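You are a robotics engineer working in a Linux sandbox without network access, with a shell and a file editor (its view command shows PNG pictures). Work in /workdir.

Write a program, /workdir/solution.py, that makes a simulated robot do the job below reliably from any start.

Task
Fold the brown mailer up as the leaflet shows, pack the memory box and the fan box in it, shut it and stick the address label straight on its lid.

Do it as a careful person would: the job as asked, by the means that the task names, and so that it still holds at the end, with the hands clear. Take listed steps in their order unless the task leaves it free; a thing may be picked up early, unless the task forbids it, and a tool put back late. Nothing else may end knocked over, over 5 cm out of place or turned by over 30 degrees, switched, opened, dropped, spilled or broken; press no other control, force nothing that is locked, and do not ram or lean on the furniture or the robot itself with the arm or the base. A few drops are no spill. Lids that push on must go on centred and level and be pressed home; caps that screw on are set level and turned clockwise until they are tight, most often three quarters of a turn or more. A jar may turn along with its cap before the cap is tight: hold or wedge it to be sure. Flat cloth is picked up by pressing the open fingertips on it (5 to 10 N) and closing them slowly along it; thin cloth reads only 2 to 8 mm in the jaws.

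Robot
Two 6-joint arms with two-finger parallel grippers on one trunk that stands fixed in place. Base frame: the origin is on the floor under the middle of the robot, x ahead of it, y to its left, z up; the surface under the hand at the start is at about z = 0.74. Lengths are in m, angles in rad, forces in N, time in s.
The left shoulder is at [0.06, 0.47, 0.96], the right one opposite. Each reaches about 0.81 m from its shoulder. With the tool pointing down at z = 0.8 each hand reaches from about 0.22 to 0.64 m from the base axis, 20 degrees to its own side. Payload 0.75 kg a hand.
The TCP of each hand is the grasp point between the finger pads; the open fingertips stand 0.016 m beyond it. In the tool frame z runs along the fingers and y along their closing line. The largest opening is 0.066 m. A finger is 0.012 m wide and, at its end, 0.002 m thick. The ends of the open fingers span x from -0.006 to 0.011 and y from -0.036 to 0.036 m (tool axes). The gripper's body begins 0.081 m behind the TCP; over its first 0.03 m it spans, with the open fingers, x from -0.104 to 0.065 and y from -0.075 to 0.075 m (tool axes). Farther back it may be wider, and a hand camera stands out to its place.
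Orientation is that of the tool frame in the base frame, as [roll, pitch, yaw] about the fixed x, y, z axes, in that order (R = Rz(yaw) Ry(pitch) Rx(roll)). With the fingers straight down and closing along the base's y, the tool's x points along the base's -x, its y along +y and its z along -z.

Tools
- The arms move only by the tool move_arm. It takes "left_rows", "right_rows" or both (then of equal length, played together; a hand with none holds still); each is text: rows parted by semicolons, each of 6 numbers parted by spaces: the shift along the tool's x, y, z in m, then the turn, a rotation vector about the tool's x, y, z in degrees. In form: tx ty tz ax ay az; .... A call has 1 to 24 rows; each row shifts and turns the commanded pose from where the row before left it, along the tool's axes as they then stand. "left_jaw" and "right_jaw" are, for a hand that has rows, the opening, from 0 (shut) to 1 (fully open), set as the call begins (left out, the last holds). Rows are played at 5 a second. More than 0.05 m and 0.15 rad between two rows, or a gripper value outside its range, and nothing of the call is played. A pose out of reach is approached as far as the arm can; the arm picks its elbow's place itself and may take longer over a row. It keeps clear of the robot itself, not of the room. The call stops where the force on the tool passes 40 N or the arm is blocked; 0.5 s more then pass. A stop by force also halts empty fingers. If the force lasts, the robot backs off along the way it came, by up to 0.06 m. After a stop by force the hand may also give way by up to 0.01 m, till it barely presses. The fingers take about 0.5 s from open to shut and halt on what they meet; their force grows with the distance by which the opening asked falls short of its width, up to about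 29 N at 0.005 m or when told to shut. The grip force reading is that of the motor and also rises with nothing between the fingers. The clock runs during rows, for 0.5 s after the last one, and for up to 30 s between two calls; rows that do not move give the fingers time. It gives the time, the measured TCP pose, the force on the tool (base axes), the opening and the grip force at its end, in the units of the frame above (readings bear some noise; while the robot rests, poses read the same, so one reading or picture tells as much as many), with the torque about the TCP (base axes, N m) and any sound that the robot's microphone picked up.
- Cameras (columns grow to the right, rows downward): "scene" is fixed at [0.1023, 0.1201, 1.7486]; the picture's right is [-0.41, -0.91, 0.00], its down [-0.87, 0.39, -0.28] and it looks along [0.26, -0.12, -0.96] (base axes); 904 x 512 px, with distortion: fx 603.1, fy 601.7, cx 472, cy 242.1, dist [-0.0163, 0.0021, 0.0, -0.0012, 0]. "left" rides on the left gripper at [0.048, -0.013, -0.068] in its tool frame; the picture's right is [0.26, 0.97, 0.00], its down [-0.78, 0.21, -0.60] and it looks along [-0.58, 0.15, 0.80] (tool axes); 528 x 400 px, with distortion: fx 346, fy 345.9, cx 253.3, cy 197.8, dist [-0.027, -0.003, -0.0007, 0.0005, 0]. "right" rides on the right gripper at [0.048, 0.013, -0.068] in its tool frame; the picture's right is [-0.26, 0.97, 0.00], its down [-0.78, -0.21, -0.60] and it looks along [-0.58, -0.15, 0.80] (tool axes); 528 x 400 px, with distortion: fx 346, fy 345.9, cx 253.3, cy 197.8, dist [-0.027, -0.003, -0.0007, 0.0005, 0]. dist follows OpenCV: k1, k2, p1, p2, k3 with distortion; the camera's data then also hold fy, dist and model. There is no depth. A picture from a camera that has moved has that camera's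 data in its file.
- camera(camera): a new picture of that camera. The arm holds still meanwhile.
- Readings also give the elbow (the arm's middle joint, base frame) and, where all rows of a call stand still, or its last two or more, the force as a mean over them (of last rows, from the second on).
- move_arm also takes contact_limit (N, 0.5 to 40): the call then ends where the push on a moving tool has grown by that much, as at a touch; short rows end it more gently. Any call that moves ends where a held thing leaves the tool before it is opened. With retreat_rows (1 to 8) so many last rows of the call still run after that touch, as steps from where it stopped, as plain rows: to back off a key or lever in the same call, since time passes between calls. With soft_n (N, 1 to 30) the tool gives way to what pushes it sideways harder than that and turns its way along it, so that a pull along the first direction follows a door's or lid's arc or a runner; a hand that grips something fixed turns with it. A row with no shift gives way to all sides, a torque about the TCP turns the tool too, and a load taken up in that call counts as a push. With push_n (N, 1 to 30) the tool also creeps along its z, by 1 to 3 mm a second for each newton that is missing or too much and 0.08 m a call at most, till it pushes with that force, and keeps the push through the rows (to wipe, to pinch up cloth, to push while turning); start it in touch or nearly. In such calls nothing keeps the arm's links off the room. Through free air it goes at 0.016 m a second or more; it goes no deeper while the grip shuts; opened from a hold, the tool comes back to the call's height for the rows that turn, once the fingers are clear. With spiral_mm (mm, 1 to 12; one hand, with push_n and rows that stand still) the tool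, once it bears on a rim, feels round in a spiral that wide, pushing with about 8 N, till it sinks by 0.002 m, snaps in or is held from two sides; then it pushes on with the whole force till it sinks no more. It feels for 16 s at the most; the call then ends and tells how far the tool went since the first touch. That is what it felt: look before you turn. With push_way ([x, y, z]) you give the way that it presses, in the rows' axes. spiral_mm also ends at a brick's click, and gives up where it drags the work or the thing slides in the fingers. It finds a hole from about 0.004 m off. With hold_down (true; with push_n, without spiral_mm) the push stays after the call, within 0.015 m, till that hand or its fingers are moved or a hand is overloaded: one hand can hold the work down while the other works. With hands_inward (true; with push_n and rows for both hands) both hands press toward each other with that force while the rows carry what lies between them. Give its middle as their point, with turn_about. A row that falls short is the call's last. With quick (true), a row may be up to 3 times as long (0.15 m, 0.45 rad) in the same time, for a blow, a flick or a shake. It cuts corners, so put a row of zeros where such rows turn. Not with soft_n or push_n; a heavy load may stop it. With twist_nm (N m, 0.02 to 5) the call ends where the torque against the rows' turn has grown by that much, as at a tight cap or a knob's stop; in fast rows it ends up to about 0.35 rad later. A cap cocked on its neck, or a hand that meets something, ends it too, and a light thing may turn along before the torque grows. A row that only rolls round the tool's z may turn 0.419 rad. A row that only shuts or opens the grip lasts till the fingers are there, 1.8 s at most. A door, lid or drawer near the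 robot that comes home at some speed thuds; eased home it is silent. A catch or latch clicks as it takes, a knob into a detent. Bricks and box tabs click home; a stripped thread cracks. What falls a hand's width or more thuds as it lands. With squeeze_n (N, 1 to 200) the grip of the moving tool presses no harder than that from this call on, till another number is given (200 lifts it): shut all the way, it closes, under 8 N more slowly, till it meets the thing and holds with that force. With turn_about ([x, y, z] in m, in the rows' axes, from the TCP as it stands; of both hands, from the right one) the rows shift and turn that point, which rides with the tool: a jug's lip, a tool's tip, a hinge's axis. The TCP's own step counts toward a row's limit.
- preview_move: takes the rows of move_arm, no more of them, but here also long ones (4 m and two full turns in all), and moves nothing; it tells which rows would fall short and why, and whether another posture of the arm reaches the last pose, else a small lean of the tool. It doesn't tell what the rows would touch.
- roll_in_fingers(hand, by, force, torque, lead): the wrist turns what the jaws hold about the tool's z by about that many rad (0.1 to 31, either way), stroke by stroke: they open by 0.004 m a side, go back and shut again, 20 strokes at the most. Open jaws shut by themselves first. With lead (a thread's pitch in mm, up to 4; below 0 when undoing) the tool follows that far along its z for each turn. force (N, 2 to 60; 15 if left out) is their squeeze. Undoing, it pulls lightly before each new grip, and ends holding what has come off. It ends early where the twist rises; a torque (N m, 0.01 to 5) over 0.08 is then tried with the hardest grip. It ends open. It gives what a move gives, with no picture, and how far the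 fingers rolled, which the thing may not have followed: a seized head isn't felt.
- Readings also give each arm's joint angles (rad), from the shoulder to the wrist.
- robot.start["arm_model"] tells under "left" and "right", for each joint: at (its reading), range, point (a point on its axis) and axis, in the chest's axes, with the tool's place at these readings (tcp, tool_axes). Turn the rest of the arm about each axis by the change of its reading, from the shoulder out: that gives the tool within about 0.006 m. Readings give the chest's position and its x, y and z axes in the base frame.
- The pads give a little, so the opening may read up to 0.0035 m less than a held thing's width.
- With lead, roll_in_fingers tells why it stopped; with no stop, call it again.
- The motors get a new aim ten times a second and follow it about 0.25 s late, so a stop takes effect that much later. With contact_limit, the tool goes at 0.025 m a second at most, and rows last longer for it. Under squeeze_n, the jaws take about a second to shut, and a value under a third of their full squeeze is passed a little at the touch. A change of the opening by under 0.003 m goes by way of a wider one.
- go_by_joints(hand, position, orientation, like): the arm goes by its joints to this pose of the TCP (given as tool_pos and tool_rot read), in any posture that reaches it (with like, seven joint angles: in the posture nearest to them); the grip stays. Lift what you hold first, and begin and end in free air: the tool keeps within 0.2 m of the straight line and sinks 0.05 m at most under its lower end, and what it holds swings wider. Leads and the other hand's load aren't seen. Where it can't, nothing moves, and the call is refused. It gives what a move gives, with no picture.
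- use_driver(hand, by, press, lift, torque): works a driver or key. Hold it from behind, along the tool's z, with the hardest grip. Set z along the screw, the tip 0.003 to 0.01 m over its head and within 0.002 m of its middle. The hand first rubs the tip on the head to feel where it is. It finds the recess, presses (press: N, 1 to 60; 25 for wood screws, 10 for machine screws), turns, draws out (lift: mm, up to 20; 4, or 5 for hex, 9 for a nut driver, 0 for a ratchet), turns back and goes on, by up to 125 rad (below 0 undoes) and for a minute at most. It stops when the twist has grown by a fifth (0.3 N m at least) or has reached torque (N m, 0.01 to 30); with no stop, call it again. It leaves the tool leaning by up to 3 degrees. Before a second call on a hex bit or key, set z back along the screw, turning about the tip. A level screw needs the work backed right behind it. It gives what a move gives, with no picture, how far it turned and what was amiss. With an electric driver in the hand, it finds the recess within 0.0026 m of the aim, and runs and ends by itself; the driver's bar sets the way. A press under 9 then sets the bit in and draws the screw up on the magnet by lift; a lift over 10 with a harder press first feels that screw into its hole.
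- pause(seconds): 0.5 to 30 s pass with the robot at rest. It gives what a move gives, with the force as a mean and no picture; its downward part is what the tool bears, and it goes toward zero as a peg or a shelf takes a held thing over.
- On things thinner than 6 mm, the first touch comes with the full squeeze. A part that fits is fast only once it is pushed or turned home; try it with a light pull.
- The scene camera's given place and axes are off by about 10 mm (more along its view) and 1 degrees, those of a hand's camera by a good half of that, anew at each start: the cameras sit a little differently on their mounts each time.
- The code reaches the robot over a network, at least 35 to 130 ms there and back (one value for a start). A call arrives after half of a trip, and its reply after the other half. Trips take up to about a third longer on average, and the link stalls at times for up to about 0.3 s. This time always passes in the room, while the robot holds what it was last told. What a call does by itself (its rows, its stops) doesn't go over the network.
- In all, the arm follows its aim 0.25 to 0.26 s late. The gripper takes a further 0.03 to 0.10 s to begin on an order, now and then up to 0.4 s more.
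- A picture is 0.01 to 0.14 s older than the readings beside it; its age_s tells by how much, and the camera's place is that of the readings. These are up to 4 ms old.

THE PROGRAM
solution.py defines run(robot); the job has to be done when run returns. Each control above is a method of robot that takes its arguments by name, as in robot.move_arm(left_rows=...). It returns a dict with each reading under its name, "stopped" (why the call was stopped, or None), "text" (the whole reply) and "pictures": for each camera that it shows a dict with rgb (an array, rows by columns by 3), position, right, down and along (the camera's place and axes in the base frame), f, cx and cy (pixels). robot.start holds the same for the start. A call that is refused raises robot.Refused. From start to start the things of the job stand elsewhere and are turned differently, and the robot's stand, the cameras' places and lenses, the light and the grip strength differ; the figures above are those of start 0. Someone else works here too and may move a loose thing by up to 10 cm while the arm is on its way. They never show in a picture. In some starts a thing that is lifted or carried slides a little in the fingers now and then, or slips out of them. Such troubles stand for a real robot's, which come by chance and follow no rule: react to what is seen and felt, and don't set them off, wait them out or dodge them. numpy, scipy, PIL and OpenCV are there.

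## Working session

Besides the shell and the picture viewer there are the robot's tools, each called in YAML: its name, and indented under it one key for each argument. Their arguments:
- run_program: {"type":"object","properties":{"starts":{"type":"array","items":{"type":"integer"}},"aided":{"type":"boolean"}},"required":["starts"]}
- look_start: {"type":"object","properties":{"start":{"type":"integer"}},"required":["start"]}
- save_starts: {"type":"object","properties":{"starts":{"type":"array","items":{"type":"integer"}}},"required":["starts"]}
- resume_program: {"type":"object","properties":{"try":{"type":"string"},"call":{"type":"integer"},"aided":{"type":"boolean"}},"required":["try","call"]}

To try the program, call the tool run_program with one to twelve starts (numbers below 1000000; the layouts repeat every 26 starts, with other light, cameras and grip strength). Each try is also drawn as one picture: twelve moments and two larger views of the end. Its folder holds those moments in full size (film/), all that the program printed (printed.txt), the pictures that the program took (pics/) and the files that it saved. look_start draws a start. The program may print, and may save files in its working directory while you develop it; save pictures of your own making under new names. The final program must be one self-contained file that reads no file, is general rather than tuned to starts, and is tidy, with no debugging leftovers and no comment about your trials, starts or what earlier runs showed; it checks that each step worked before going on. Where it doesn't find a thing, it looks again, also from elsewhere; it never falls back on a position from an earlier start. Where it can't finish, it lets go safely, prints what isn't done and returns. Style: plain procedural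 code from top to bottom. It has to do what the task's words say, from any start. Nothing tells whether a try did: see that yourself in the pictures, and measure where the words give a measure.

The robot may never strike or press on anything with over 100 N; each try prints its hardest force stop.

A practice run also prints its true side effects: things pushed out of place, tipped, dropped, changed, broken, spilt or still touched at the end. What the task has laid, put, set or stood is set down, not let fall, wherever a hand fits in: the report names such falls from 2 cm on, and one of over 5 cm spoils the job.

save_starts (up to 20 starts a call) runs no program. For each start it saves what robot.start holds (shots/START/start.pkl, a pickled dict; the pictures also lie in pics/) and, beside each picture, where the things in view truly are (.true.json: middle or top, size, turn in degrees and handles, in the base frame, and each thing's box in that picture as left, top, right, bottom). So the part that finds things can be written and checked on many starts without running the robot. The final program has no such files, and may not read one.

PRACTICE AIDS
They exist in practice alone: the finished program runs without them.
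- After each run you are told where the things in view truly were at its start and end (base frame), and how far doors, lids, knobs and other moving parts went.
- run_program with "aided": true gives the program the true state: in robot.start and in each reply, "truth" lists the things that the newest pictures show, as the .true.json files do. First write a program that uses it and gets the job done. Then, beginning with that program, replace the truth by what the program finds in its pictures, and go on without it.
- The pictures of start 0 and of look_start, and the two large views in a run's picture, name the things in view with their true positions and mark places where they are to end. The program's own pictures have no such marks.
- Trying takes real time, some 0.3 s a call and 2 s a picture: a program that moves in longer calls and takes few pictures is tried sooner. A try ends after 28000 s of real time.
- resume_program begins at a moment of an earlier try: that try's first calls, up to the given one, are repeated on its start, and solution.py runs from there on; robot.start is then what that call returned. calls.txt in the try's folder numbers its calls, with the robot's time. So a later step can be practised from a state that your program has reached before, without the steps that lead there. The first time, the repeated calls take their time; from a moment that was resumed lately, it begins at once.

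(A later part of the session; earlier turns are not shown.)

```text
truly, parts that move: brown mailer front wall turns from 90 (shut) to 0 (open) degrees: 0 at the start, 0 to 144.2 on the way, 85.1 at the end; brown mailer right front ear turns from 90 (shut) to 0 (open) degrees: -0 at the start, -17.2 to 147.4 on the way, 89.5 at the end; brown mailer right outer wall turns from 90 (shut) to 0 (open) degrees: -0 at the start, -1.2 to 90.4 on the way, 89.6 at the end; brown mailer right wall top turns from 90 (shut) to 0 (open) degrees: 0 at the start, -0.5 to 98.5 on the way, 94.4 at the end; brown mailer back wall turns from 90 (shut) to 0 (open) degrees: -0 at the start, -0.1 to 150.5 on the way, 86.1 at the end; brown mailer right back ear turns from 90 (shut) to 0 (open) degrees: 0 at the start, -18.7 to 141.1 on the way, 89.5 at the end; brown mailer right inner wall turns from 90 (shut) to 0 (open) degrees: 0 at the start, 0 to 111 on the way, 84.9 at the end; brown mailer left front ear turns from 90 (shut) to 0 (open) degrees: -0 at the start, -17.2 to 138.1 on the way, 89.5 at the end
Trying again: stopped in row 3 (left hand): the force on the tool passed its limit at 40 N (the readings are from after the stop); the commanded pose is now the measured one

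start 286: the program ran to its end; ended at 1756 s after 866 calls; force stops 1, the hardest at 40 N; side effects: none; picture: runs/092_start286/film.png
truly, at the start (base frame, m): brown mailer middle [0.372, 0.244, 0.741], turned -90.0 degrees; memory box middle [0.349, -0.075, 0.748], turned 179.0 degrees; brown mailer inside top [0.376, 0.244, 0.743], turned -90.0 degrees; fan box middle [0.486, -0.017, 0.751], turned 91.0 degrees; address label middle [0.357, -0.228, 0.815], turned -115.0 degrees; brown mailer right front ear middle [0.284, 0.128, 0.741], turned to -0.0 degrees (shut 90.0, open 0.0); brown mailer front wall middle [0.282, 0.243, 0.741], turned to 0.0 degrees (shut 90.0, open 0.0); brown mailer right outer wall middle [0.373, 0.116, 0.741], turned to -0.0 degrees (shut 90.0, open 0.0); brown mailer right wall top middle [0.373, 0.079, 0.741], turned to 0.0 degrees (shut 90.0, open 0.0); label feeder middle [0.381, -0.24, 0.777], turned -115.0 degrees; brown mailer right inner wall middle [0.373, 0.042, 0.741], turned to 0.0 degrees (shut 90.0, open 0.0); brown mailer right back ear middle [0.462, 0.129, 0.741], turned to 0.0 degrees (shut 90.0, open 0.0); brown mailer back wall middle [0.463, 0.244, 0.741], turned to -0.0 degrees (shut 90.0, open 0.0); brown mailer left front ear middle [0.283, 0.358, 0.741], turned to -0.0 degrees (shut 90.0, open 0.0); brown mailer left outer wall middle [0.372, 0.371, 0.741], turned to -0.0 degrees (shut 90.0, open 0.0); brown mailer left back ear middle [0.461, 0.359, 0.741], turned to 0.0 degrees (shut 90.0, open 0.0)
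truly, at the end (base frame, m): brown mailer middle [0.385, 0.175, 0.741], turned -75.0 degrees; address label middle [0.39, 0.154, 0.809], turned -74.0 degrees; label feeder middle [0.381, -0.24, 0.777], turned -115.0 degrees; brown mailer left wall top middle [0.362, 0.263, 0.809], turned to 92.5 degrees (shut 90.0, open 0.0); brown mailer left outer wall middle [0.361, 0.266, 0.776], turned to 89.6 degrees (shut 90.0, open 0.0); brown mailer left back ear middle [0.394, 0.271, 0.776], turned to 89.5 degrees (shut 90.0, open 0.0); brown mailer left inner wall middle [0.363, 0.259, 0.776], turned to 86.9 degrees (shut 90.0, open 0.0); brown mailer left lid wing middle [0.371, 0.255, 0.782], turned to 93.3 degrees (shut 90.0, open 0.0); brown mailer left front ear middle [0.329, 0.254, 0.776], turned to 89.5 degrees (shut 90.0, open 0.0); brown mailer lid middle [0.39, 0.177, 0.807], turned to 95.8 degrees (shut 90.0, open 0.0); brown mailer back wall middle [0.441, 0.19, 0.776], turned to 86.6 degrees (shut 90.0, open 0.0); brown mailer tuck flap middle [0.335, 0.162, 0.774], turned to 83.3 degrees (shut 90.0, open 0.0); brown mailer front wall middle [0.327, 0.16, 0.775], turned to 85.2 degrees (shut 90.0, open 0.0); mailer leaflet middle [0.64, -0.133, 0.873], turned -91.0 degrees
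truly, parts that move: brown mailer right front ear turns from 90 (shut) to 0 (open) degrees: -0 at the start, -21.2 to 150 on the way, 89.5 at the end; brown mailer front wall turns from 90 (shut) to 0 (open) degrees: 0 at the start, 0 to 145.9 on the way, 85.2 at the end; brown mailer right outer wall turns from 90 (shut) to 0 (open) degrees: -0 at the start, -3.4 to 90.4 on the way, 89.6 at the end; brown mailer right wall top turns from 90 (shut) to 0 (open) degrees: 0 at the start, -0.5 to 95.7 on the way, 94.7 at the end; brown mailer right inner wall turns from 90 (shut) to 0 (open) degrees: 0 at the start, 0 to 111 on the way, 84.7 at the end; brown mailer right back ear turns from 90 (shut) to 0 (open) degrees: 0 at the start, -24 to 138.8 on the way, 89.5 at the end; brown mailer back wall turns from 90 (shut) to 0 (open) degrees: -0 at the start, -0.1 to 146.4 on the way, 86.6 at the end; brown mailer left front ear turns from 90 (shut) to 0 (open) degrees: -0 at the start, -21.2 to 137.5 on the way, 89.5 at the end
Trying again: stopped in row 9 (left hand): the force on the tool passed its limit at 40 N (the readings are from after the stop); the commanded pose is now the measured one

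start 287: the program ran to its end; ended at 1589 s after 812 calls; force stops 0; side effects: none; picture: runs/092_start287/film.png
truly, at the start (base frame, m): brown mailer middle [0.364, 0.248, 0.741], turned -72.0 degrees; memory box middle [0.339, -0.088, 0.748], turned -10.0 degrees; brown mailer inside top [0.368, 0.249, 0.743], turned -72.0 degrees; fan box middle [0.404, -0.174, 0.751], turned 10.0 degrees; address label middle [0.389, -0.307, 0.815], turned -99.0 degrees; brown mailer right outer wall middle [0.404, 0.127, 0.741], turned to -0.0 degrees (shut 90.0, open 0.0); brown mailer front wall middle [0.278, 0.219, 0.741], turned to 0.0 degrees (shut 90.0, open 0.0); brown mailer right front ear middle [0.316, 0.11, 0.741], turned to -0.0 degrees (shut 90.0, open 0.0); brown mailer back wall middle [0.45, 0.276, 0.741], turned to -0.0 degrees (shut 90.0, open 0.0); brown mailer right wall top middle [0.416, 0.091, 0.741], turned to 0.0 degrees (shut 90.0, open 0.0); brown mailer right back ear middle [0.485, 0.167, 0.741], turned to 0.0 degrees (shut 90.0, open 0.0); brown mailer right inner wall middle [0.428, 0.056, 0.741], turned to 0.0 degrees (shut 90.0, open 0.0); brown mailer left outer wall middle [0.323, 0.369, 0.741], turned to -0.0 degrees (shut 90.0, open 0.0); brown mailer left front ear middle [0.243, 0.329, 0.741], turned to -0.0 degrees (shut 90.0, open 0.0); brown mailer left back ear middle [0.412, 0.385, 0.741], turned to 0.0 degrees (shut 90.0, open 0.0); brown mailer lid middle [0.534, 0.305, 0.741], turned to -0.0 degrees (shut 90.0, open 0.0)
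truly, at the end (base frame, m): brown mailer middle [0.388, 0.159, 0.741], turned -76.0 degrees; address label middle [0.39, 0.14, 0.809], turned -75.0 degrees; label feeder middle [0.414, -0.311, 0.777], turned -99.0 degrees; brown mailer left wall top middle [0.366, 0.247, 0.809], turned to 92.4 degrees (shut 90.0, open 0.0); brown mailer left outer wall middle [0.365, 0.25, 0.776], turned to 89.6 degrees (shut 90.0, open 0.0); brown mailer left back ear middle [0.397, 0.255, 0.775], turned to 89.5 degrees (shut 90.0, open 0.0); brown mailer left inner wall middle [0.367, 0.243, 0.776], turned to 87.0 degrees (shut 90.0, open 0.0); brown mailer left front ear middle [0.333, 0.239, 0.776], turned to 89.5 degrees (shut 90.0, open 0.0); brown mailer left lid wing middle [0.373, 0.237, 0.782], turned to 96.5 degrees (shut 90.0, open 0.0); mailer leaflet middle [0.603, -0.157, 0.873], turned -88.0 degrees; brown mailer lid middle [0.391, 0.16, 0.807], turned to 94.2 degrees (shut 90.0, open 0.0); brown mailer back wall middle [0.444, 0.174, 0.776], turned to 88.2 degrees (shut 90.0, open 0.0); brown mailer tuck flap middle [0.337, 0.147, 0.774], turned to 85.0 degrees (shut 90.0, open 0.0); brown mailer front wall middle [0.33, 0.145, 0.775], turned to 85.3 degrees (shut 90.0, open 0.0)
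truly, parts that move: brown mailer right outer wall turns from 90 (shut) to 0 (open) degrees: -0 at the start, -4.1 to 90.4 on the way, 89.6 at the end; brown mailer front wall turns from 90 (shut) to 0 (open) degrees: 0 at the start, 0 to 144.2 on the way, 85.3 at the end; brown mailer right front ear turns from 90 (shut) to 0 (open) degrees: -0 at the start, -17.2 to 151.7 on the way, 89.5 at the end; brown mailer back wall turns from 90 (shut) to 0 (open) degrees: -0 at the start, -0.1 to 151.8 on the way, 88.2 at the end; brown mailer right wall top turns from 90 (shut) to 0 (open) degrees: 0 at the start, -0.6 to 98.1 on the way, 94.7 at the end; brown mailer right back ear turns from 90 (shut) to 0 (open) degrees: 0 at the start, -30.5 to 145.3 on the way, 89.5 at the end; brown mailer right inner wall turns from 90 (shut) to 0 (open) degrees: 0 at the start, 0 to 110.1 on the way, 84.7 at the end; brown mailer left outer wall turns from 90 (shut) to 0 (open) degrees: -0 at the start, -0.5 to 90.4 on the way, 89.6 at the end

start 288: the program ran to its end; ended at 1636 s after 817 calls; force stops 0; side effects: none; picture: runs/092_start288/film.png
truly, at the start (base frame, m): brown mailer middle [0.467, 0.465, 0.741], turned -115.0 degrees; memory box middle [0.49, 0.183, 0.748], turned 59.0 degrees; brown mailer inside top [0.471, 0.463, 0.743], turned -115.0 degrees; fan box middle [0.455, 0.036, 0.751], turned 28.0 degrees; address label middle [0.409, -0.125, 0.815], turned -90.0 degrees; brown mailer right front ear middle [0.338, 0.398, 0.741], turned to -0.0 degrees (shut 90.0, open 0.0); brown mailer right outer wall middle [0.414, 0.349, 0.741], turned to -0.0 degrees (shut 90.0, open 0.0); brown mailer right wall top middle [0.398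, 0.315, 0.741], turned to 0.0 degrees (shut 90.0, open 0.0); brown mailer front wall middle [0.385, 0.503, 0.741], turned to 0.0 degrees (shut 90.0, open 0.0); brown mailer right inner wall middle [0.382, 0.282, 0.741], turned to 0.0 degrees (shut 90.0, open 0.0); brown mailer right back ear middle [0.5, 0.323, 0.741], turned to 0.0 degrees (shut 90.0, open 0.0); brown mailer back wall middle [0.549, 0.426, 0.741], turned to -0.0 degrees (shut 90.0, open 0.0); label feeder middle [0.435, -0.125, 0.777], turned -90.0 degrees; brown mailer left front ear middle [0.435, 0.607, 0.741], turned to -0.0 degrees (shut 90.0, open 0.0); brown mailer left outer wall middle [0.521, 0.58, 0.741], turned to -0.0 degrees (shut 90.0, open 0.0); brown mailer right lid wing middle [0.585, 0.292, 0.741], turned to 0.0 degrees (shut 90.0, open 0.0)
truly, at the end (base frame, m): address label middle [0.41, 0.162, 0.809], turned -79.0 degrees; brown mailer left wall top middle [0.388, 0.271, 0.809], turned to 92.2 degrees (shut 90.0, open 0.0); brown mailer left outer wall middle [0.387, 0.274, 0.776], turned to 89.6 degrees (shut 90.0, open 0.0); brown mailer left front ear middle [0.354, 0.265, 0.776], turned to 89.5 degrees (shut 90.0, open 0.0); brown mailer left inner wall middle [0.388, 0.267, 0.776], turned to 87.2 degrees (shut 90.0, open 0.0); brown mailer left lid wing middle [0.392, 0.261, 0.782], turned to 94.8 degrees (shut 90.0, open 0.0); label feeder middle [0.435, -0.125, 0.777], turned -90.0 degrees; brown mailer lid middle [0.404, 0.182, 0.807], turned to 92.1 degrees (shut 90.0, open 0.0); brown mailer front wall middle [0.345, 0.172, 0.775], turned to 85.5 degrees (shut 90.0, open 0.0); brown mailer tuck flap middle [0.35, 0.173, 0.774], turned to 87.4 degrees (shut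 90.0, open 0.0); brown mailer back wall middle [0.458, 0.192, 0.776], turned to 90.3 degrees (shut 90.0, open 0.0)
truly, parts that move: brown mailer right front ear turns from 90 (shut) to 0 (open) degrees: -0 at the start, -21 to 146.3 on the way, 89.5 at the end; brown mailer right outer wall turns from 90 (shut) to 0 (open) degrees: -0 at the start, -4.3 to 90.4 on the way, 89.6 at the end; brown mailer right wall top turns from 90 (shut) to 0 (open) degrees: 0 at the start, -0.8 to 97.9 on the way, 94.3 at the end; brown mailer front wall turns from 90 (shut) to 0 (open) degrees: 0 at the start, 0 to 145.7 on the way, 85.5 at the end; brown mailer right inner wall turns from 90 (shut) to 0 (open) degrees: 0 at the start, 0 to 110.7 on the way, 85.1 at the end; brown mailer right back ear turns from 90 (shut) to 0 (open) degrees: 0 at the start, -30.2 to 143.2 on the way, 89.5 at the end; brown mailer back wall turns from 90 (shut) to 0 (open) degrees: -0 at the start, -0.1 to 151.7 on the way, 90.3 at the end; brown mailer left front ear turns from 90 (shut) to 0 (open) degrees: -0 at the start, -21 to 138.9 on the way, 89.5 at the end

start 289: the program ran to its end; ended at 796 s after 410 calls; force stops 1, the hardest at 40 N; side effects: none; picture: runs/092_start289/film.png
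truly, at the start (base frame, m): brown mailer middle [0.366, 0.289, 0.741], turned -98.0 degrees; memory box middle [0.394, -0.054, 0.748], turned 11.0 degrees; brown mailer inside top [0.37, 0.288, 0.743], turned -98.0 degrees; fan box middle [0.432, -0.136, 0.751], turned -2.0 degrees; address label middle [0.365, -0.246, 0.815], turned -85.0 degrees; brown mailer right inner wall middle [0.339, 0.089, 0.741], turned to 0.0 degrees (shut 90.0, open 0.0); label feeder middle [0.391, -0.244, 0.777], turned -85.0 degrees; brown mailer right wall top middle [0.344, 0.125, 0.741], turned to 0.0 degrees (shut 90.0, open 0.0); brown mailer right outer wall middle [0.349, 0.162, 0.741], turned to -0.0 degrees (shut 90.0, open 0.0); brown mailer back wall middle [0.456, 0.276, 0.741], turned to -0.0 degrees (shut 90.0, open 0.0); brown mailer front wall middle [0.277, 0.301, 0.741], turned to -0.0 degrees (shut 90.0, open 0.0); brown mailer right back ear middle [0.439, 0.162, 0.741], turned to 0.0 degrees (shut 90.0, open 0.0); brown mailer left outer wall middle [0.384, 0.415, 0.741], turned to -0.0 degrees (shut 90.0, open 0.0); mailer leaflet middle [0.652, -0.144, 0.873], turned -91.0 degrees; brown mailer left back ear middle [0.471, 0.39, 0.741], turned to 0.0 degrees (shut 90.0, open 0.0); brown mailer right front ear middle [0.262, 0.187, 0.741], turned to -0.0 degrees (shut 90.0, open 0.0)
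truly, at the end (base frame, m): brown mailer middle [0.4, 0.268, 0.741], turned -117.0 degrees; memory box middle [0.394, -0.054, 0.748], turned 11.0 degrees; brown mailer inside top [0.403, 0.266, 0.743], turned -117.0 degrees; address label middle [0.365, -0.246, 0.815], turned -85.0 degrees; label feeder middle [0.391, -0.244, 0.777], turned -85.0 degrees; brown mailer left inner wall middle [0.468, 0.402, 0.803], turned to 25.2 degrees (shut 90.0, open 0.0); brown mailer left front ear middle [0.412, 0.366, 0.776], turned to 82.1 degrees (shut 90.0, open 0.0); brown mailer left lid wing middle [0.509, 0.332, 0.864], turned to 0.5 degrees (shut 90.0, open 0.0); brown mailer left wall top middle [0.471, 0.409, 0.767], turned to 59.4 degrees (shut 90.0, open 0.0); brown mailer left outer wall middle [0.456, 0.38, 0.753], turned to 19.0 degrees (shut 90.0, open 0.0); brown mailer front wall middle [0.347, 0.294, 0.775], turned to 86.3 degrees (shut 90.0, open 0.0); brown mailer left back ear middle [0.475, 0.338, 0.776], turned to 74.3 degrees (shut 90.0, open 0.0); brown mailer tuck flap middle [0.468, 0.233, 0.949], turned to 0.1 degrees (shut 90.0, open 0.0); brown mailer lid middle [0.461, 0.237, 0.864], turned to 0.2 degrees (shut 90.0, open 0.0); brown mailer back wall middle [0.453, 0.241, 0.775], turned to 84.2 degrees (shut 90.0, open 0.0); brown mailer right front ear middle [0.292, 0.193, 0.774], turned to -8.3 degrees (shut 90.0, open 0.0)
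truly, parts that move: brown mailer right inner wall turns from 90 (shut) to 0 (open) degrees: 0 at the start, 0 to 1 on the way, 0.1 at the end; brown mailer right wall top turns from 90 (shut) to 0 (open) degrees: 0 at the start, -0.6 to 0.6 on the way, -0.1 at the end; brown mailer right outer wall turns from 90 (shut) to 0 (open) degrees: -0 at the start, -2 to 1.6 on the way, 0 at the end; brown mailer back wall turns from 90 (shut) to 0 (open) degrees: -0 at the start, -0.1 to 148.9 on the way, 84.2 at the end; brown mailer front wall turns from 90 (shut) to 0 (open) degrees: -0 at the start, -0 to 146 on the way, 86.3 at the end; brown mailer right back ear turns from 90 (shut) to 0 (open) degrees: 0 at the start, -30.7 to 0.8 on the way, -14.3 at the end; brown mailer left outer wall turns from 90 (shut) to 0 (open) degrees: -0 at the start, -0.6 to 90.4 on the way, 19 at the end; brown mailer left back ear turns from 90 (shut) to 0 (open) degrees: 0 at the start, -30.7 to 144.1 on the way, 74.3 at the end
Trying again: the left hand finds no free way
Trying again: the left hand finds no free way
Trying again: the left hand finds no free way
Trying again: the left hand finds no free way
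Trying again: the left hand finds no free way
Trying again: the left hand finds no free way
Trying again: the left hand finds no free way
Trying again: the left hand finds no free way
Trying again: the left hand finds no free way
Stopped: it did not work in several tries. Not done: fold the left side; fold the right ears; fold the right side; fold the right wing; pack the boxes; shut the lid; bring the mailer to the label; stick the label on; make sure that the lid is down and the label straight.

start 290: the program ran to its end; ended at 1698 s after 834 calls; force stops 0; side effects: none; picture: runs/092_start290/film.png
truly, at the start (base frame, m): brown mailer middle [0.346, 0.212, 0.741], turned -74.0 degrees; memory box middle [0.476, -0.024, 0.748], turned -115.0 degrees; brown mailer inside top [0.35, 0.213, 0.743], turned -74.0 degrees; fan box middle [0.322, -0.039, 0.751], turned -88.0 degrees; address label middle [0.425, -0.197, 0.815], turned -103.0 degrees; brown mailer left lid wing middle [0.488, 0.365, 0.742], turned to 0.0 degrees (shut 90.0, open 0.0); brown mailer left back ear middle [0.399, 0.347, 0.741], turned to 0.0 degrees (shut 90.0, open 0.0); brown mailer lid middle [0.518, 0.262, 0.742], turned to 0.0 degrees (shut 90.0, open 0.0); brown mailer back wall middle [0.433, 0.237, 0.741], turned to 0.0 degrees (shut 90.0, open 0.0); brown mailer tuck flap middle [0.6, 0.286, 0.742], turned to -0.0 degrees (shut 90.0, open 0.0); brown mailer left outer wall middle [0.31, 0.334, 0.742], turned to 0.0 degrees (shut 90.0, open 0.0); brown mailer left wall top middle [0.3, 0.37, 0.742], turned to -0.0 degrees (shut 90.0, open 0.0); brown mailer left inner wall middle [0.289, 0.405, 0.742], turned to -0.0 degrees (shut 90.0, open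 0.0); brown mailer right front ear middle [0.292, 0.076, 0.742], turned to 0.0 degrees (shut 90.0, open 0.0); brown mailer right inner wall middle [0.402, 0.018, 0.742], turned to 0.0 degrees (shut 90.0, open 0.0); brown mailer right lid wing middle [0.548, 0.159, 0.742], turned to 0.0 degrees (shut 90.0, open 0.0)
truly, at the end (base frame, m): brown mailer middle [0.398, 0.168, 0.741], turned -74.0 degrees; address label middle [0.403, 0.148, 0.809], turned -73.0 degrees; label feeder middle [0.451, -0.202, 0.777], turned -103.0 degrees; brown mailer left wall top middle [0.373, 0.254, 0.809], turned to 93.0 degrees (shut 90.0, open 0.0); brown mailer left outer wall middle [0.372, 0.257, 0.776], turned to 89.6 degrees (shut 90.0, open 0.0); brown mailer left back ear middle [0.404, 0.263, 0.775], turned to 89.5 degrees (shut 90.0, open 0.0); brown mailer left inner wall middle [0.374, 0.25, 0.776], turned to 86.4 degrees (shut 90.0, open 0.0); brown mailer left lid wing middle [0.381, 0.246, 0.782], turned to 93.8 degrees (shut 90.0, open 0.0); brown mailer lid middle [0.402, 0.169, 0.807], turned to 94.7 degrees (shut 90.0, open 0.0); brown mailer back wall middle [0.454, 0.184, 0.776], turned to 87.7 degrees (shut 90.0, open 0.0); brown mailer tuck flap middle [0.349, 0.153, 0.774], turned to 84.5 degrees (shut 90.0, open 0.0); brown mailer front wall middle [0.341, 0.151, 0.775], turned to 85.2 degrees (shut 90.0, open 0.0); mailer leaflet middle [0.639, -0.085, 0.873], turned -90.0 degrees
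truly, parts that move: brown mailer left lid wing turns from 90 (shut) to 0 (open) degrees: 0 at the start, -0.6 to 161.2 on the way, 93.8 at the end; brown mailer left back ear turns from 90 (shut) to 0 (open) degrees: 0 at the start, -34.6 to 143.5 on the way, 89.5 at the end; brown mailer lid turns from 90 (shut) to 0 (open) degrees: 0 at the start, -20.5 to 94.9 on the way, 94.7 at the end; brown mailer back wall turns from 90 (shut) to 0 (open) degrees: 0 at the start, 0 to 149.8 on the way, 87.7 at the end; brown mailer tuck flap turns from 90 (shut) to 0 (open) degrees: -0 at the start, -0 to 112.8 on the way, 84.5 at the end; brown mailer left outer wall turns from 90 (shut) to 0 (open) degrees: 0 at the start, -0.6 to 90.4 on the way, 89.6 at the end; brown mailer left wall top turns from 90 (shut) to 0 (open) degrees: -0 at the start, -0.4 to 96.2 on the way, 93 at the end; brown mailer left inner wall turns from 90 (shut) to 0 (open) degrees: -0 at the start, -0 to 109.9 on the way, 86.4 at the end

start 291: the program ran to its end; ended at 1692 s after 887 calls; force stops 1, the hardest at 44 N; side effects: none; picture: runs/092_start291/film.png
truly, at the start (base frame, m): brown mailer middle [0.384, 0.199, 0.741], turned -90.0 degrees; memory box middle [0.37, -0.095, 0.748], turned 172.0 degrees; brown mailer inside top [0.388, 0.199, 0.743], turned -90.0 degrees; fan box middle [0.366, -0.207, 0.751], turned -177.0 degrees; address label middle [0.323, -0.324, 0.815], turned -87.0 degrees; brown mailer front wall middle [0.294, 0.199, 0.741], turned to 0.0 degrees (shut 90.0, open 0.0); brown mailer right front ear middle [0.295, 0.084, 0.741], turned to -0.0 degrees (shut 90.0, open 0.0); brown mailer right outer wall middle [0.384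, 0.071, 0.741], turned to -0.0 degrees (shut 90.0, open 0.0); brown mailer right wall top middle [0.384, 0.034, 0.741], turned to 0.0 degrees (shut 90.0, open 0.0); label feeder middle [0.349, -0.323, 0.777], turned -87.0 degrees; brown mailer back wall middle [0.475, 0.199, 0.741], turned to -0.0 degrees (shut 90.0, open 0.0); brown mailer right inner wall middle [0.384, -0.003, 0.741], turned to 0.0 degrees (shut 90.0, open 0.0); brown mailer right back ear middle [0.473, 0.084, 0.741], turned to 0.0 degrees (shut 90.0, open 0.0); mailer leaflet middle [0.572, -0.164, 0.873], turned -92.0 degrees; brown mailer left front ear middle [0.295, 0.314, 0.741], turned to -0.0 degrees (shut 90.0, open 0.0); brown mailer left outer wall middle [0.384, 0.326, 0.741], turned to -0.0 degrees (shut 90.0, open 0.0)
truly, at the end (base frame, m): address label middle [0.399, 0.148, 0.809], turned -72.0 degrees; label feeder middle [0.35, -0.323, 0.777], turned -87.0 degrees; brown mailer left wall top middle [0.365, 0.256, 0.809], turned to 92.9 degrees (shut 90.0, open 0.0); brown mailer left outer wall middle [0.364, 0.259, 0.776], turned to 89.6 degrees (shut 90.0, open 0.0); brown mailer left inner wall middle [0.366, 0.252, 0.776], turned to 86.5 degrees (shut 90.0, open 0.0); brown mailer left lid wing middle [0.372, 0.248, 0.782], turned to 93.8 degrees (shut 90.0, open 0.0); brown mailer left front ear middle [0.333, 0.245, 0.776], turned to 89.5 degrees (shut 90.0, open 0.0); mailer leaflet middle [0.572, -0.164, 0.873], turned -92.0 degrees; brown mailer lid middle [0.396, 0.171, 0.807], turned to 93.0 degrees (shut 90.0, open 0.0); brown mailer back wall middle [0.447, 0.188, 0.776], turned to 89.4 degrees (shut 90.0, open 0.0); brown mailer tuck flap middle [0.343, 0.154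, 0.774], turned to 86.3 degrees (shut 90.0, open 0.0); brown mailer front wall middle [0.337, 0.152, 0.775], turned to 85.3 degrees (shut 90.0, open 0.0)
truly, parts that move: brown mailer front wall turns from 90 (shut) to 0 (open) degrees: 0 at the start, -0.7 to 146.6 on the way, 85.3 at the end; brown mailer right front ear turns from 90 (shut) to 0 (open) degrees: -0 at the start, -23.2 to 147.2 on the way, 89.5 at the end; brown mailer right outer wall turns from 90 (shut) to 0 (open) degrees: -0 at the start, -3.4 to 90.4 on the way, 89.6 at the end; brown mailer right wall top turns from 90 (shut) to 0 (open) degrees: 0 at the start, -0.5 to 97.1 on the way, 94.7 at the end; brown mailer back wall turns from 90 (shut) to 0 (open) degrees: -0 at the start, -0.1 to 150.9 on the way, 89.4 at the end; brown mailer right inner wall turns from 90 (shut) to 0 (open) degrees: 0 at the start, 0 to 110.9 on the way, 84.7 at the end; brown mailer right back ear turns from 90 (shut) to 0 (open) degrees: 0 at the start, -33.7 to 146.4 on the way, 89.5 at the end; brown mailer left front ear turns from 90 (shut) to 0 (open) degrees: -0 at the start, -23.2 to 140.8 on the way, 89.5 at the end
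Trying again: stopped in row 1 (left hand): the force on the tool passed its limit at 44 N (the readings are from after the stop); the commanded pose is now the measured one
Trying again: the label is not seen
```

```bash
cd /workdir; for s in 281 285 289; do echo $s; ls runs/092_start$s/pics/*.png | sort -t/ -k4 -n | awk -F/ '{print $4}' | sed 's/.png//' | tail -48 | tr '\n' ' '; echo; done; sed -n 1717,1915p solution.py
```

```text
281
429_left 432_left 441_left 444_left 463_left 467_left 492_left 495_left 514_left 517_left 520_left 523_left 541_left 544_left 547_left 550_left 565_left 575_left 578_left 581_left 593_left 596_left 599_left 602_left 605_left 617_left 620_left 623_left 628_right 631_right 634_right 638_left 641_left 644_left 648_right 651_right 654_right 657_right 660_right 663_right 666_right 671_left 674_left 677_left 681_right 684_right 687_right 690_right 
285
411_left 420_left 423_left 442_left 445_left 470_left 473_left 493_left 496_left 514_left 517_left 522_right 525_right 548_left 551_left 564_left 576_left 579_left 582_left 586_right 590_right 610_left 613_left 627_left 638_left 641_left 645_left 656_left 659_left 685_left 688_left 703_left 707_left 719_left 722_left 743_left 746_left 757_left 761_left 782_left 785_left 796_left 799_left 808_right 830_left 904_left 907_left 910_left 
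289
087_right 093_right 101_right 104_right 108_right 111_right 125_left 128_left 157_left 160_left 175_left 179_left 205_left 208_left 230_left 234_left 252_left 255_left 264_left 268_left 282_left 285_left 305_left 308_left 329_left 332_left 345_left 348_left 385_left 388_left 393_left 396_left 400_left 403_left 407_left 410_left 414_left 417_left 422_left 425_left 429_left 432_left 436_left 439_left 443_left 446_left 451_left 454_left 
def side_angles(side, outer, top, inner):
    return {**creases, side + ' outer': outer, side + ' top': top, side + ' inner': inner}


def left_swing(hold, *stages):
    return [mailer['pose'] @ T for T in folding('left inner', hold, *[side_angles(L, *stage) for stage in stages])]


def raise_left_side():
    hold = inv(panel(side_angles(L, 0, 0, 55), 'left inner')) @ LEFT_HOLD
    path = left_swing(hold, (0, 0, 55), (45, 5, 50), (93, 5, 30))
    catch('left inner', *LEFT_GRASP, path)
    move(L, *path)
    wait(7)
    move(L, *left_swing(hold, (93, 5, 30), (58, 5, 33)))
    grip(L, 24)
    move(L, behind(aim(L), 40))
    creases.update(side_angles(L, 50, 2, 28))


def curl_left_side():
    """The pads cover the inner wall's crease, which is broken already, so that the fresh one below it has to give."""
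    hold = bite(-161, -38, 0, -1) @ turn((0, 1, 0), -17)
    T = placed('left inner') @ hold
    travel(L, placed('left inner') @ shift(-92, 0, 0) @ hold, 36)
    move(L, T, step=15)
    move(L, mailer['pose'] @ panel(side_angles(L, 74, 2, 8), 'left inner') @ hold, step=6, jaw=0)
    grip(L, 0)
    move(L, *left_swing(hold, (74, 10, 0), (71, 62, 0)))
    wait(4)
    move(L, *left_swing(hold, (71, 62, 0), (53, 40, 0)))
    grip(L, 36)
    move(L, behind(aim(L), 85))
    creases.update(side_angles(L, 50, 30, 15))


def fork(side, u, z, outer=90, lean=0):
    """The hand astride a side wall, leaning outward with it and by so much more."""
    return (mailer['pose'] @ crease(side + ' outer', outer - 90) @ shift(SIDE[side] * u, 0, z)
            @ turn((0, SIDE[side], 0), lean) @ tool((0, 0, 0), 90, 12, 90))


def push_over(side, curl):
    """One finger pushes the side upright, then its inner wall over and down; close to the fold unless it is fresh."""
    def against(*angles):
        steep = max(104.5, sum(angles))
        u, _, z = apply(panel(side_angles(side, *angles), side + ' inner'), (s * 234, 0, 0))
        return fork(side, s * u - depth * cos(steep) + 24.3, z - depth * sin(steep))

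    s, outer, top, inner = SIDE[side], creases[side + ' outer'] - 9, 0.56 * curl, 0.44 * curl
    depth, bent = (53, 39) if curl > 25 else (36, 17)
    travel(L, behind(against(outer, top, inner), 65), 44)
    move(L, *[against(angle, top, inner) for angle in np.linspace(outer, 90, 10)], step=12)
    move(L, against(90, 18, bent - 10), step=2, press=-2.5 * s * mailer['pose'][:3, 0])
    move(L, *[against(90, angle, bent) for angle in np.linspace(20, 85, 9)], press=0 * UP)


def crease_top(side):
    """One fingertip keeps the outer wall upright while the other bears on its narrow top, which gives only slowly."""
    move(L, fork(side, 87, 62, 90, 14), fork(side, 88, 68, 90, 45), step=4, angle=4)
    grip(L, 11.5)
    move(L, fork(side, 88, 65, 90, 45), step=1)
    for newtons in (18, 22):
        bear(L, newtons)
        wait(6)
    move(L, fork(side, 88, 67, 90, 45), step=1, press=0 * UP)
    grip(L, 44)


def press_ridge(side):
    """The ends of both fingers press the narrow top of a side square to its outer wall."""
    T = placed(side + ' outer') @ crease(side + ' outer', -90) @ tool((SIDE[side] * 88.5, -8, 71), 90 - 90 * SIDE[side])
    travel(L, behind(T, 30), 58)
    settle(L, behind(T, 11))
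    move(L, behind(aim(L), -11), step=3)
    move(L, *[aim(L)] * 3, press=22 * T[:3, 2])
    wait(5)
    move(L, behind(T, 30), step=8, press=0 * UP)


def push_upright(side):
    """For a side that has sprung open: one finger pushes its outer wall while the other stays over the curled one."""
    outer = creases[side + ' outer']
    path = [fork(side, 72, 66, outer, 18), *[fork(side, 65, 68, angle, 18) for angle in np.linspace(outer, 90, 9)]]
    travel(L, behind(path[0], 45), 66, path)
    move(L, *path, fork(side, 76, 64, 90, 18), step=7)
    grip(L, 44)


def draw_tabs(side):
    """Pinches the side wall shut and slides the fingers down it, which draws its tabs into their slots."""
    creases.update(side_angles(side, 50, 55, 65))
    move(L, fork(side, 90, 23), step=3, jaw=0)
    for u, squeeze in ((91, 15), (92, 20), (92, 27)):
        grip(L, 0, squeeze_n=200)
        grip(L, 0, squeeze_n=squeeze)
        move(L, fork(side, u, 13), step=2, press=-14 * UP)
        if now['clicks'] >= 2:
            break
        if squeeze < 27:
            move(L, aim(L), fork(side, 90, 24), step=4, jaw=15, press=0 * UP)
    move(L, aim(L), aim(L), jaw=45, squeeze_n=200, press=0 * UP)
    move(L, behind(aim(L), 85))
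    if now['clicks']:
        creases.update(side_angles(side, 90, 90, 90))


def roll_side(side):
    """Brings the side upright, creases its top and comes down astride of it."""
    now['clicks'] = 0
    curl = creases[side + ' top'] + creases[side + ' inner']
    if curl > 97:
        press_ridge(side)
        look(side + ' outer', side + ' inner')
    if curl > 65:
        push_upright(side)
    else:
        push_over(side, curl)
        if curl > 25:
            crease_top(side)
    move(L, fork(side, 82, 55), step=4)
    move(L, fork(side, 77, 48), fork(side, 77, 21), step=4, jaw=38)
    draw_tabs(side)


def stands(side):
    return creases[side + ' outer'] > 80 and creases[side + ' top'] > 45


def latched(side):
    """A side whose tabs have not caught mostly springs open; if it stands without a click, they are drawn again."""
    for _ in range(2):
        if stands(side) and not now['clicks']:
            with attempt(side + ' outer', side + ' inner'):
                travel(L, behind(fork(side, 88, 23), 75), 34)
                move(L, fork(side, 88, 23), step=8)
                draw_tabs(side)
    return stands(side)


def press_home(side):
    """Bears on the side wall above its two tabs, unless both have been heard to click."""
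    creases.update({**side_angles(side, 90, 93, 87), side + ' front ear': 90, side + ' back ear': 90, 'front': 86})
    if now['clicks'] < 2:
        with attempt():
            press_ridge(side)


def fold_left_side():
    while not latched(L):
        lay_out(left_out())
        with attempt('left outer', 'left inner'):
            hold_down(ON_FLAP)
            if creases['left top'] > 20:
                roll_side(L)
            elif creases['left outer'] > 30:
                curl_left_side()
            elif slope('left inner') > 14:
                nudge_walls()
                raise_left_side()
            else:
                start_flap('left inner')
    press_home(L)


def fold_right_ears():
    for name in ('right back ear', 'right front ear'):
        while creases[name] < 72:
            turn_right_side_out()
            fold_ear(name, ON_LEFT_WALL)


def tip_over():
    """Stands the tray on its open side, so that the table folds that side's outer wall."""
    take_left_wall()
    carry(TIPPING)
    hold = inv(TIPPING) @ aim(L)
    path = [above(TIPPING @ crease('right outer', -angle) @ hold, 2 + angle / 8) for angle in np.linspace(0, 93, 17)]
    move(L, *path)
    wait(7)
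    move(L, *path[::-1], TIPPING @ hold)
    carry(right_out())
    leave_left_wall()
    creases['right outer'] = 42


def fold_right_side():
    while not latched(R):
        turn_right_side_out()
        with attempt('right outer', 'right inner', 'right wing'):
            if creases['right outer'] > 26:
                hold_down(ON_LEFT_WALL)
                roll_side(R)
            else:
                tip_over()
    press_home(R)


# ---------------------------------------------------------------- packing
```

```bash
cd /workdir && sed -n 294,416p solution.py; sed -n 486,660p solution.py; sed -n 972,1008p solution.py
```

```text
def heed(reply):
    now.update(reply=reply, clicks=now['clicks'] + str(reply.get('heard')).count('click'))
    return reply


def send(commands, jaws, options):
    """Plays joint commands as rows. A stop makes both arms forget their command, and with it their push.

    The move is taken up again if card has only left the open fingers, or if the hand that holds the mailer down
    has felt too much; that hand then presses less.
    """
    steps = {hand: [path[0]] for hand, path in commands.items()}
    for i in range(min(map(len, commands.values())) - 1):
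        count = max(rows_needed(hand, *path[i:i + 2]) for hand, path in commands.items())
        for hand, path in commands.items():
            steps[hand] += list(np.linspace(*path[i:i + 2], count + 1)[1:])
    total = min(map(len, steps.values()))
    for first in range(0, total - 1, 24):
        call = {hand + '_jaw': float(np.clip(gap / 66, 0, 1)) for hand, gap in jaws.items() if not first}
        for hand in steps:
            rows = rows_through(hand, steps[hand][first:first + 25])
            call[hand + '_rows'] = ';'.join(' '.join('%.6f' % v for v in row) for row in rows)
        reply = heed(now['robot'].move_arm(**call, **options))
        trouble = reply['stopped'] or next((key for key in reply if 'out of reach' in key), '')
        too_firm = '(right hand): the force' in trouble and R not in commands and arm[R]['press'][2] < -15
        if too_firm:
            commands_for(R, [arm[R]['q']], 0.7 * arm[R]['press'])
            now['holding'] = 'loosely'
        if too_firm or 'held thing' in trouble:
            row = re.search(r'row (\d+)', trouble)
            done = min(first + (int(row[1]) if row else 24), total - 1)
            rest = {hand: steps.get(hand, [arm[hand]['command']] * total)[done:] for hand in arm}
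            for hand in arm:
                rest[hand].insert(0, read_joints(hand) + lag(read_joints(hand), 0) / 3)
                arm[hand]['exact'] = False
            return send(rest, jaws if too_firm else {}, {})
        if trouble:
            for hand in arm:
                take_over(hand)
            raise Failed(trouble)
    for hand in commands:
        a = arm[hand]
        if abs(read_joints(hand)[3] - a['q'][3]) > np.pi / 2:
            a.update({key: backward(hand, forward(hand, a[key]), read_joints(hand)) for key in ('q', 'command')})


def play(joints, jaws=None, presses=None, **options):
    """Takes the arms through equally long lists of joint angles."""
    for hand, path in joints.items():
        if not allowed(path):
            raise Failed('the %s arm does not reach' % hand)
    send({hand: commands_for(hand, path, (presses or {}).get(hand, arm[hand]['press']))
          for hand, path in joints.items()}, jaws or {}, options)


def move(hand, *poses, step=35, angle=6.3, jaw=None, press=None, **options):
    play({hand: follow(hand, through([aim(hand), *poses], step, angle))}, None if jaw is None else {hand: jaw},
         None if press is None else {hand: press}, **options)


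def grip(hand, gap, **options):
    move(hand, aim(hand), aim(hand), jaw=gap, **options)
    return width(hand)


def bear(hand, newtons):
    move(hand, aim(hand), aim(hand), aim(hand), press=-newtons * UP)


def slide(hand, T, way, newtons):
    """Presses the fingertips on a thing at this pose and takes it along over the table."""
    move(hand, T, step=6)
    bear(hand, newtons)
    move(hand, T, press=newtons * (unit(way) / 2 - UP))
    move(hand, make(way) @ T, step=8)
    bear(hand, 0)
    move(hand, above(aim(hand), 40))


def home_in(hand, T, within=1, axes=(1, 1, 1)):
    """Aims past a pose by as much as the fingertips fall short of it."""
    for _ in range(3):
        short = (T - where(hand))[:3, 3] * axes
        if np.linalg.norm(short) > within:
            move(hand, make(np.clip(0.8 * short, -4, 4)) @ aim(hand))


def settle(hand, T, within=1, axes=(1, 1, 1)):
    move(hand, T, step=8)
    home_in(hand, T, within, axes)


def wait(seconds):
    heed(now['robot'].pause(seconds=seconds))


def slack(joints):
    """Degrees by which the joints stay off their stops, the wrist off straight and the elbow off stretched."""
    return np.degrees(min((joints - LOW).min(), (HIGH - joints).min(), np.abs(joints[:, 4]).min() + 0.02,
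                          joints[:, 2].min() - 0.85))


def posture(hand, *poses):
    """The joints at the first pose with the wrist on the side that suits all the poses better."""
    q = joints_for(hand, poses[0])
    both = [joints_for(hand, poses[0], (near + np.pi) % (2 * np.pi) - np.pi)
            for near in (q, q * [1, 1, 1, 1, -1, 1] + [0, 0, 0, np.pi, 0, np.pi])]
    return max(both, key=lambda q: min((HIGH - np.abs(follow(hand, poses, q)))[:, 3:].min(), 0.3) - 0.05 * abs(q[3]))


def reset(hand, q):
    """Takes the arm a short way by its joints, after which the commanded pose is known exactly."""
    command = q + lag(q, 0)
    T = forward(hand, command)
    try:
        now['reply'] = now['robot'].go_by_joints(
            hand=hand, position=list((T[:3, 3] + TABLE * UP) / 1000), like=list(np.insert(command, 2, 0)),
            orientation=list(Rotation.from_matrix(T[:3, :3]).as_euler('xyz')))
        arm[hand].update(q=q, command=command, way=np.zeros(6), press=0 * UP, exact=True)
    except now['robot'].Refused:
        take_over(hand)


# ---------------------------------------------------------------- keeping clear

def skin(*spans):
    grid = np.stack(np.meshgrid(*[np.linspace(a, b, (b - a) // 17 + 2) for a, b in spans]), -1).reshape(-1, 3)
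    return grid[np.any([np.isin(grid[:, i], span) for i, span in enumerate(spans)], axis=0)]


FINGER = np.array([(a * (5.2 + 0.34 * d), b * (2.3 + 0.26 * d), -d)
                   for d in np.linspace(0, 77, 8) for a in (-1, 0, 1) for b in (0, 1)])
HOUSING = np.vstack([skin((-18, 12), (-75, 75), (-127, -98)), skin((25, 62), (-31, 31), (-117, -83)),
                     skin((-119, -30), (-25, 25), (-157, -112)), skin((-33, 27), (-40, 40), (-240, -127))])
TUBE = solid(oblong(-22, 22, -25, 25), *range(-300, 1, 20))
PLATFORM_EDGE, PLATFORM_TOP = 175, 93


def arm_points(hand, q, gap):
    T = true_pose(hand, q)
    finger = FINGER + (0, gap / 2, 0)
    wrist = apply(T, (0, 0, -HAND - TIP[2, 3]))
    fore = about_z(SIDE[hand] * q[0]) @ about_y(q[1] + q[2])
    gripper = np.vstack([finger, finger * (1, -1, 1), HOUSING, arm[hand]['load']])
    return np.vstack([apply(T, gripper), wrist + TUBE @ fore.T])


def hull(points):
    return np.unique(ConvexHull(points).equations.round(5), axis=0)


def outside(points, planes):
    """How far points lie outside a convex body."""
    return (planes[:, :3] @ points.T + planes[:, 3:]).max(0)


BODIES = {name: hull(slab) for name, slab in SLABS.items()}

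# Until these are found, the hands keep out of all the room where they can be, and stay high beyond the table's end.
obstacles = {'leaflet': hull(np.r_[solid(oblong(460, 900, -420, 200), 0), solid(oblong(595, 900, -420, 200), 270)]),
             'wall': hull(solid(oblong(690, 1000, -900, 900), -100, 900)),
             'beyond': hull(solid(oblong(380, 900, 600, 900), 0, 120))}


def off_own_arm(hand, q, points):
    """How far a hand stays from its arm's base and upper link."""
    points = points[:-len(TUBE)] - SHOULDER[hand]
    link = (about_z(SIDE[hand] * q[0]) @ about_y(q[1]))[:, 2]
    return min(np.linalg.norm(points - np.outer(np.clip(points @ link, 0, 300), link), axis=1).min() - 60,
               np.linalg.norm(np.maximum(points, (-np.inf, -np.inf, 0)), axis=1).min() - 95)


def clearances(hand, joints, gap=66):
    """The room that is left between an arm at these joint angles and each thing around it."""
    shapes = [arm_points(hand, q, gap) for q in joints]
    points = np.vstack(shapes)
    other = cKDTree(arm_points(OTHER[hand], arm[OTHER[hand]]['q'], 66))
    room = {'table': points[:, 2].min(),
            'platform': np.hypot(np.maximum(points[:, 0] - PLATFORM_EDGE, 0),
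                                 np.maximum(points[:, 2] - PLATFORM_TOP, 0)).min() - 12,
            'own arm': min(off_own_arm(hand, q, shape) for q, shape in zip(joints, shapes)),
            'other arm': other.query(points[::3], distance_upper_bound=70)[0].min() - 35}
    low = points[points[:, 2] < max(300, room['table'] + 1)]
    for name, planes in obstacles.items():
        room[name] = outside(points if name == 'wall' else low, planes).min()
    for name, planes in BODIES.items():
        room[name] = outside(low, planes @ inv(placed(name))).min() + 1.5
    return room


def ease(hand, poses, gap=66, touched=()):
    """The least of all margins, in degrees or mm, with which a hand goes through these poses."""
    joints = follow(hand, poses, posture(hand, *poses))
    if slack(joints) < 0:
        return slack(joints) - 100
    rooms = clearances(hand, joints, gap)
    return min(slack(joints), 3 * rooms.pop('table') + 25, *(rooms[name] for name in rooms if name not in touched))


def span(first, last):
    return np.abs((last - first) * [4, 4, 3, 2, 2, 1]).max()


def squared(waypoints):
    """The same way, but the wrist bends through straight while the other joints stand still."""
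    way = [waypoints[0]]
    for a, b in zip(waypoints, waypoints[1:]):
        if a[4] * b[4] < 0:
            straight = a + (b - a) * a[4] / (a[4] - b[4])
            way += [straight + np.eye(6)[4] * 0.2 * np.sign(q[4]) for q in (a, b)]
        if span(a, b) > 1e-3 or len(way) == 1:
            way.append(b)
    return way


def clear_way(hand, waypoints, margin):
    waypoints = squared(waypoints)
    joints = np.vstack([np.linspace(a, b, int(span(a, b) / 0.1) + 2) for a, b in zip(waypoints, waypoints[1:])])
    return allowed(joints) and all(room >= margin[name] for part in (joints[::4], joints)
                                   for name, room in clearances(hand, part).items())


def ways_out(hand, q):
    """Chains of joint angles that lead from a pose back along the fingers, then up and toward the shoulder."""
    chains = []
    for back in (0, 70):
        P = true_pose(hand, q) @ shift(0, 0, -back)
        for height, draw in [(0, 0)] + [(h, d) for h in (70, 130, 200, 280, 340) for d in (0, 0.2, 0.4)]:
            if draw or height == 0 or height > P[2, 3]:
                over = make(draw * (SHOULDER[hand] - P[:3, 3]) * (1, 1, 0) + max(0, height - P[2, 3]) * UP) @ P
                chain = np.clip(follow(hand, [P, over], q), LOW + 0.05, HIGH - 0.05)
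                if chain[:, 2].min() > min(q[2] - 0.03, 1):
                    chains.append([q, *chain])
    return chains


def find_way(hand, start, goal, wanted=18):
    """Waypoints that keep the wanted room; failing that, less will do, and at last the hand may brush the card."""
    margin = {name: min(wanted if name in PANELS else abs(wanted), room - 3)
              for name, room in clearances(hand, [start, goal]).items()}
    sweeping = {**margin, **{name: max(margin[name], min(wanted, 5)) for name in PANELS}}
    chains = ways_out(hand, start), ways_out(hand, goal)
    is_clear = lru_cache(maxsize=None)(lambda end, i: clear_way(hand, chains[end][i], margin))
    ways = sorted(((a + b[::-1], i, j) for i, a in enumerate(chains[0]) for j, b in enumerate(chains[1])),
                  key=lambda way: sum(map(span, way[0], way[0][1:])))
    open_ways = []
    for way, i, j in ways:
        if is_clear(0, i) and is_clear(1, j):
            open_ways.append(way)
            if len(open_ways) < 60 or len(open_ways) % 7 == 0:
                if clear_way(hand, way[2:4], sweeping if span(*way[2:4]) > 0.8 else margin):
                    return way
    for way in open_ways[::5]:
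        for lean in (-0.3, -0.7):
            high = [np.r_[q[0], lean, 1.7, q[3:]] for q in way[2:4]]
            if clear_way(hand, [way[2], *high, way[3]], sweeping):
                return way[:3] + high + way[3:]
    if wanted > (0 if min(clearances(hand, [goal]).values()) > 25 else 6):
        return find_way(hand, start, goal, wanted - 12)
    raise Failed('the %s hand finds no free way' % hand)


def travel(hand, T, jaw=None, ahead=()):
    """Brings a hand through free air to a pose, over or around what stands in the way."""
    if not arm[hand]['exact']:
        reset(hand, arm[hand]['q'])
    goal = posture(hand, T, *ahead)
    for _ in range(3):
        way = squared(find_way(hand, arm[hand]['q'], goal))
        for _, (first, *rest) in groupby(way, lambda q: q[4] > 0):
            if first is not way[0]:
                reset(hand, first)
            play({hand: np.array(rest or [first])}, None if jaw is None else {hand: jaw}, {hand: 0 * UP})
        if span(arm[hand]['q'], goal) < 0.1:
            return
    raise Failed('the %s wrist does not turn over' % hand)


PARKED = {L: tool((320, 500, 230), 180), R: tool((310, -360, 200), 200)}


def park(hand):
    if span(arm[hand]['q'], posture(hand, PARKED[hand])) > 0.2:
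        travel(hand, PARKED[hand])


def back_off(hand):
    """Lets go, and draws the fingers back as far as the arm allows."""
    arm[hand]['load'] = np.zeros((0, 3))
    for _ in range(2):
        with suppress(Failed):
            move(hand, aim(hand), aim(hand), jaw=width(hand) + 18, press=0 * UP, squeeze_n=200)
            if apart(aim(hand), PARKED[hand]) > 30 and aim(hand)[2, 3] < 260:
                ways = [above(behind(aim(hand), back), up) for back, up in ((70, 10), (40, 30), (10, 50))]
                move(hand, max(ways, key=lambda T: min(ease(hand, [T], 66, PANELS), 3)), step=12)
            return




def look(*loose):
    """Brings the mailer's pose and creases up to date; the loose ones may be anywhere."""
    views = []
    for enough in (0.72, 0.62, 0.52, 0.42):
        views = views[-2:] + [view_from(L, T) for T in telling_views(loose)]
        agreement, pose, angles = track(views, loose, len(views) > 2)
        if agreement > enough:
            mailer['pose'] = pose
            creases.update({name: angles[name] for name in (*loose, *swaying(), 'back')})
            return
        loose = list(dict.fromkeys([*loose, *swaying()]))
    raise Failed('the mailer is not seen')


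@contextmanager
def attempt(*loose):
    """One try at something. If it goes wrong the hands back off. A look then tells what became of the named panels."""
    now['tries'] -= 1
    if now['tries'] < 0:
        raise Failed('it did not work in several tries')
    try:
        yield
    except Failed as trouble:
        print('Trying again:', trouble)
        back_off(L)
        if 'holding' not in now:
            back_off(R)
    if loose:
        look(*[name for name in loose if name != 'floor'])


# ---------------------------------------------------------------- learning the arms' errors on the flat blank

SPREAD = np.array([5] * 3 + [0.01] * 3 + [0.04] * 6 + [4] * 3 + [0.005] * 2)
```

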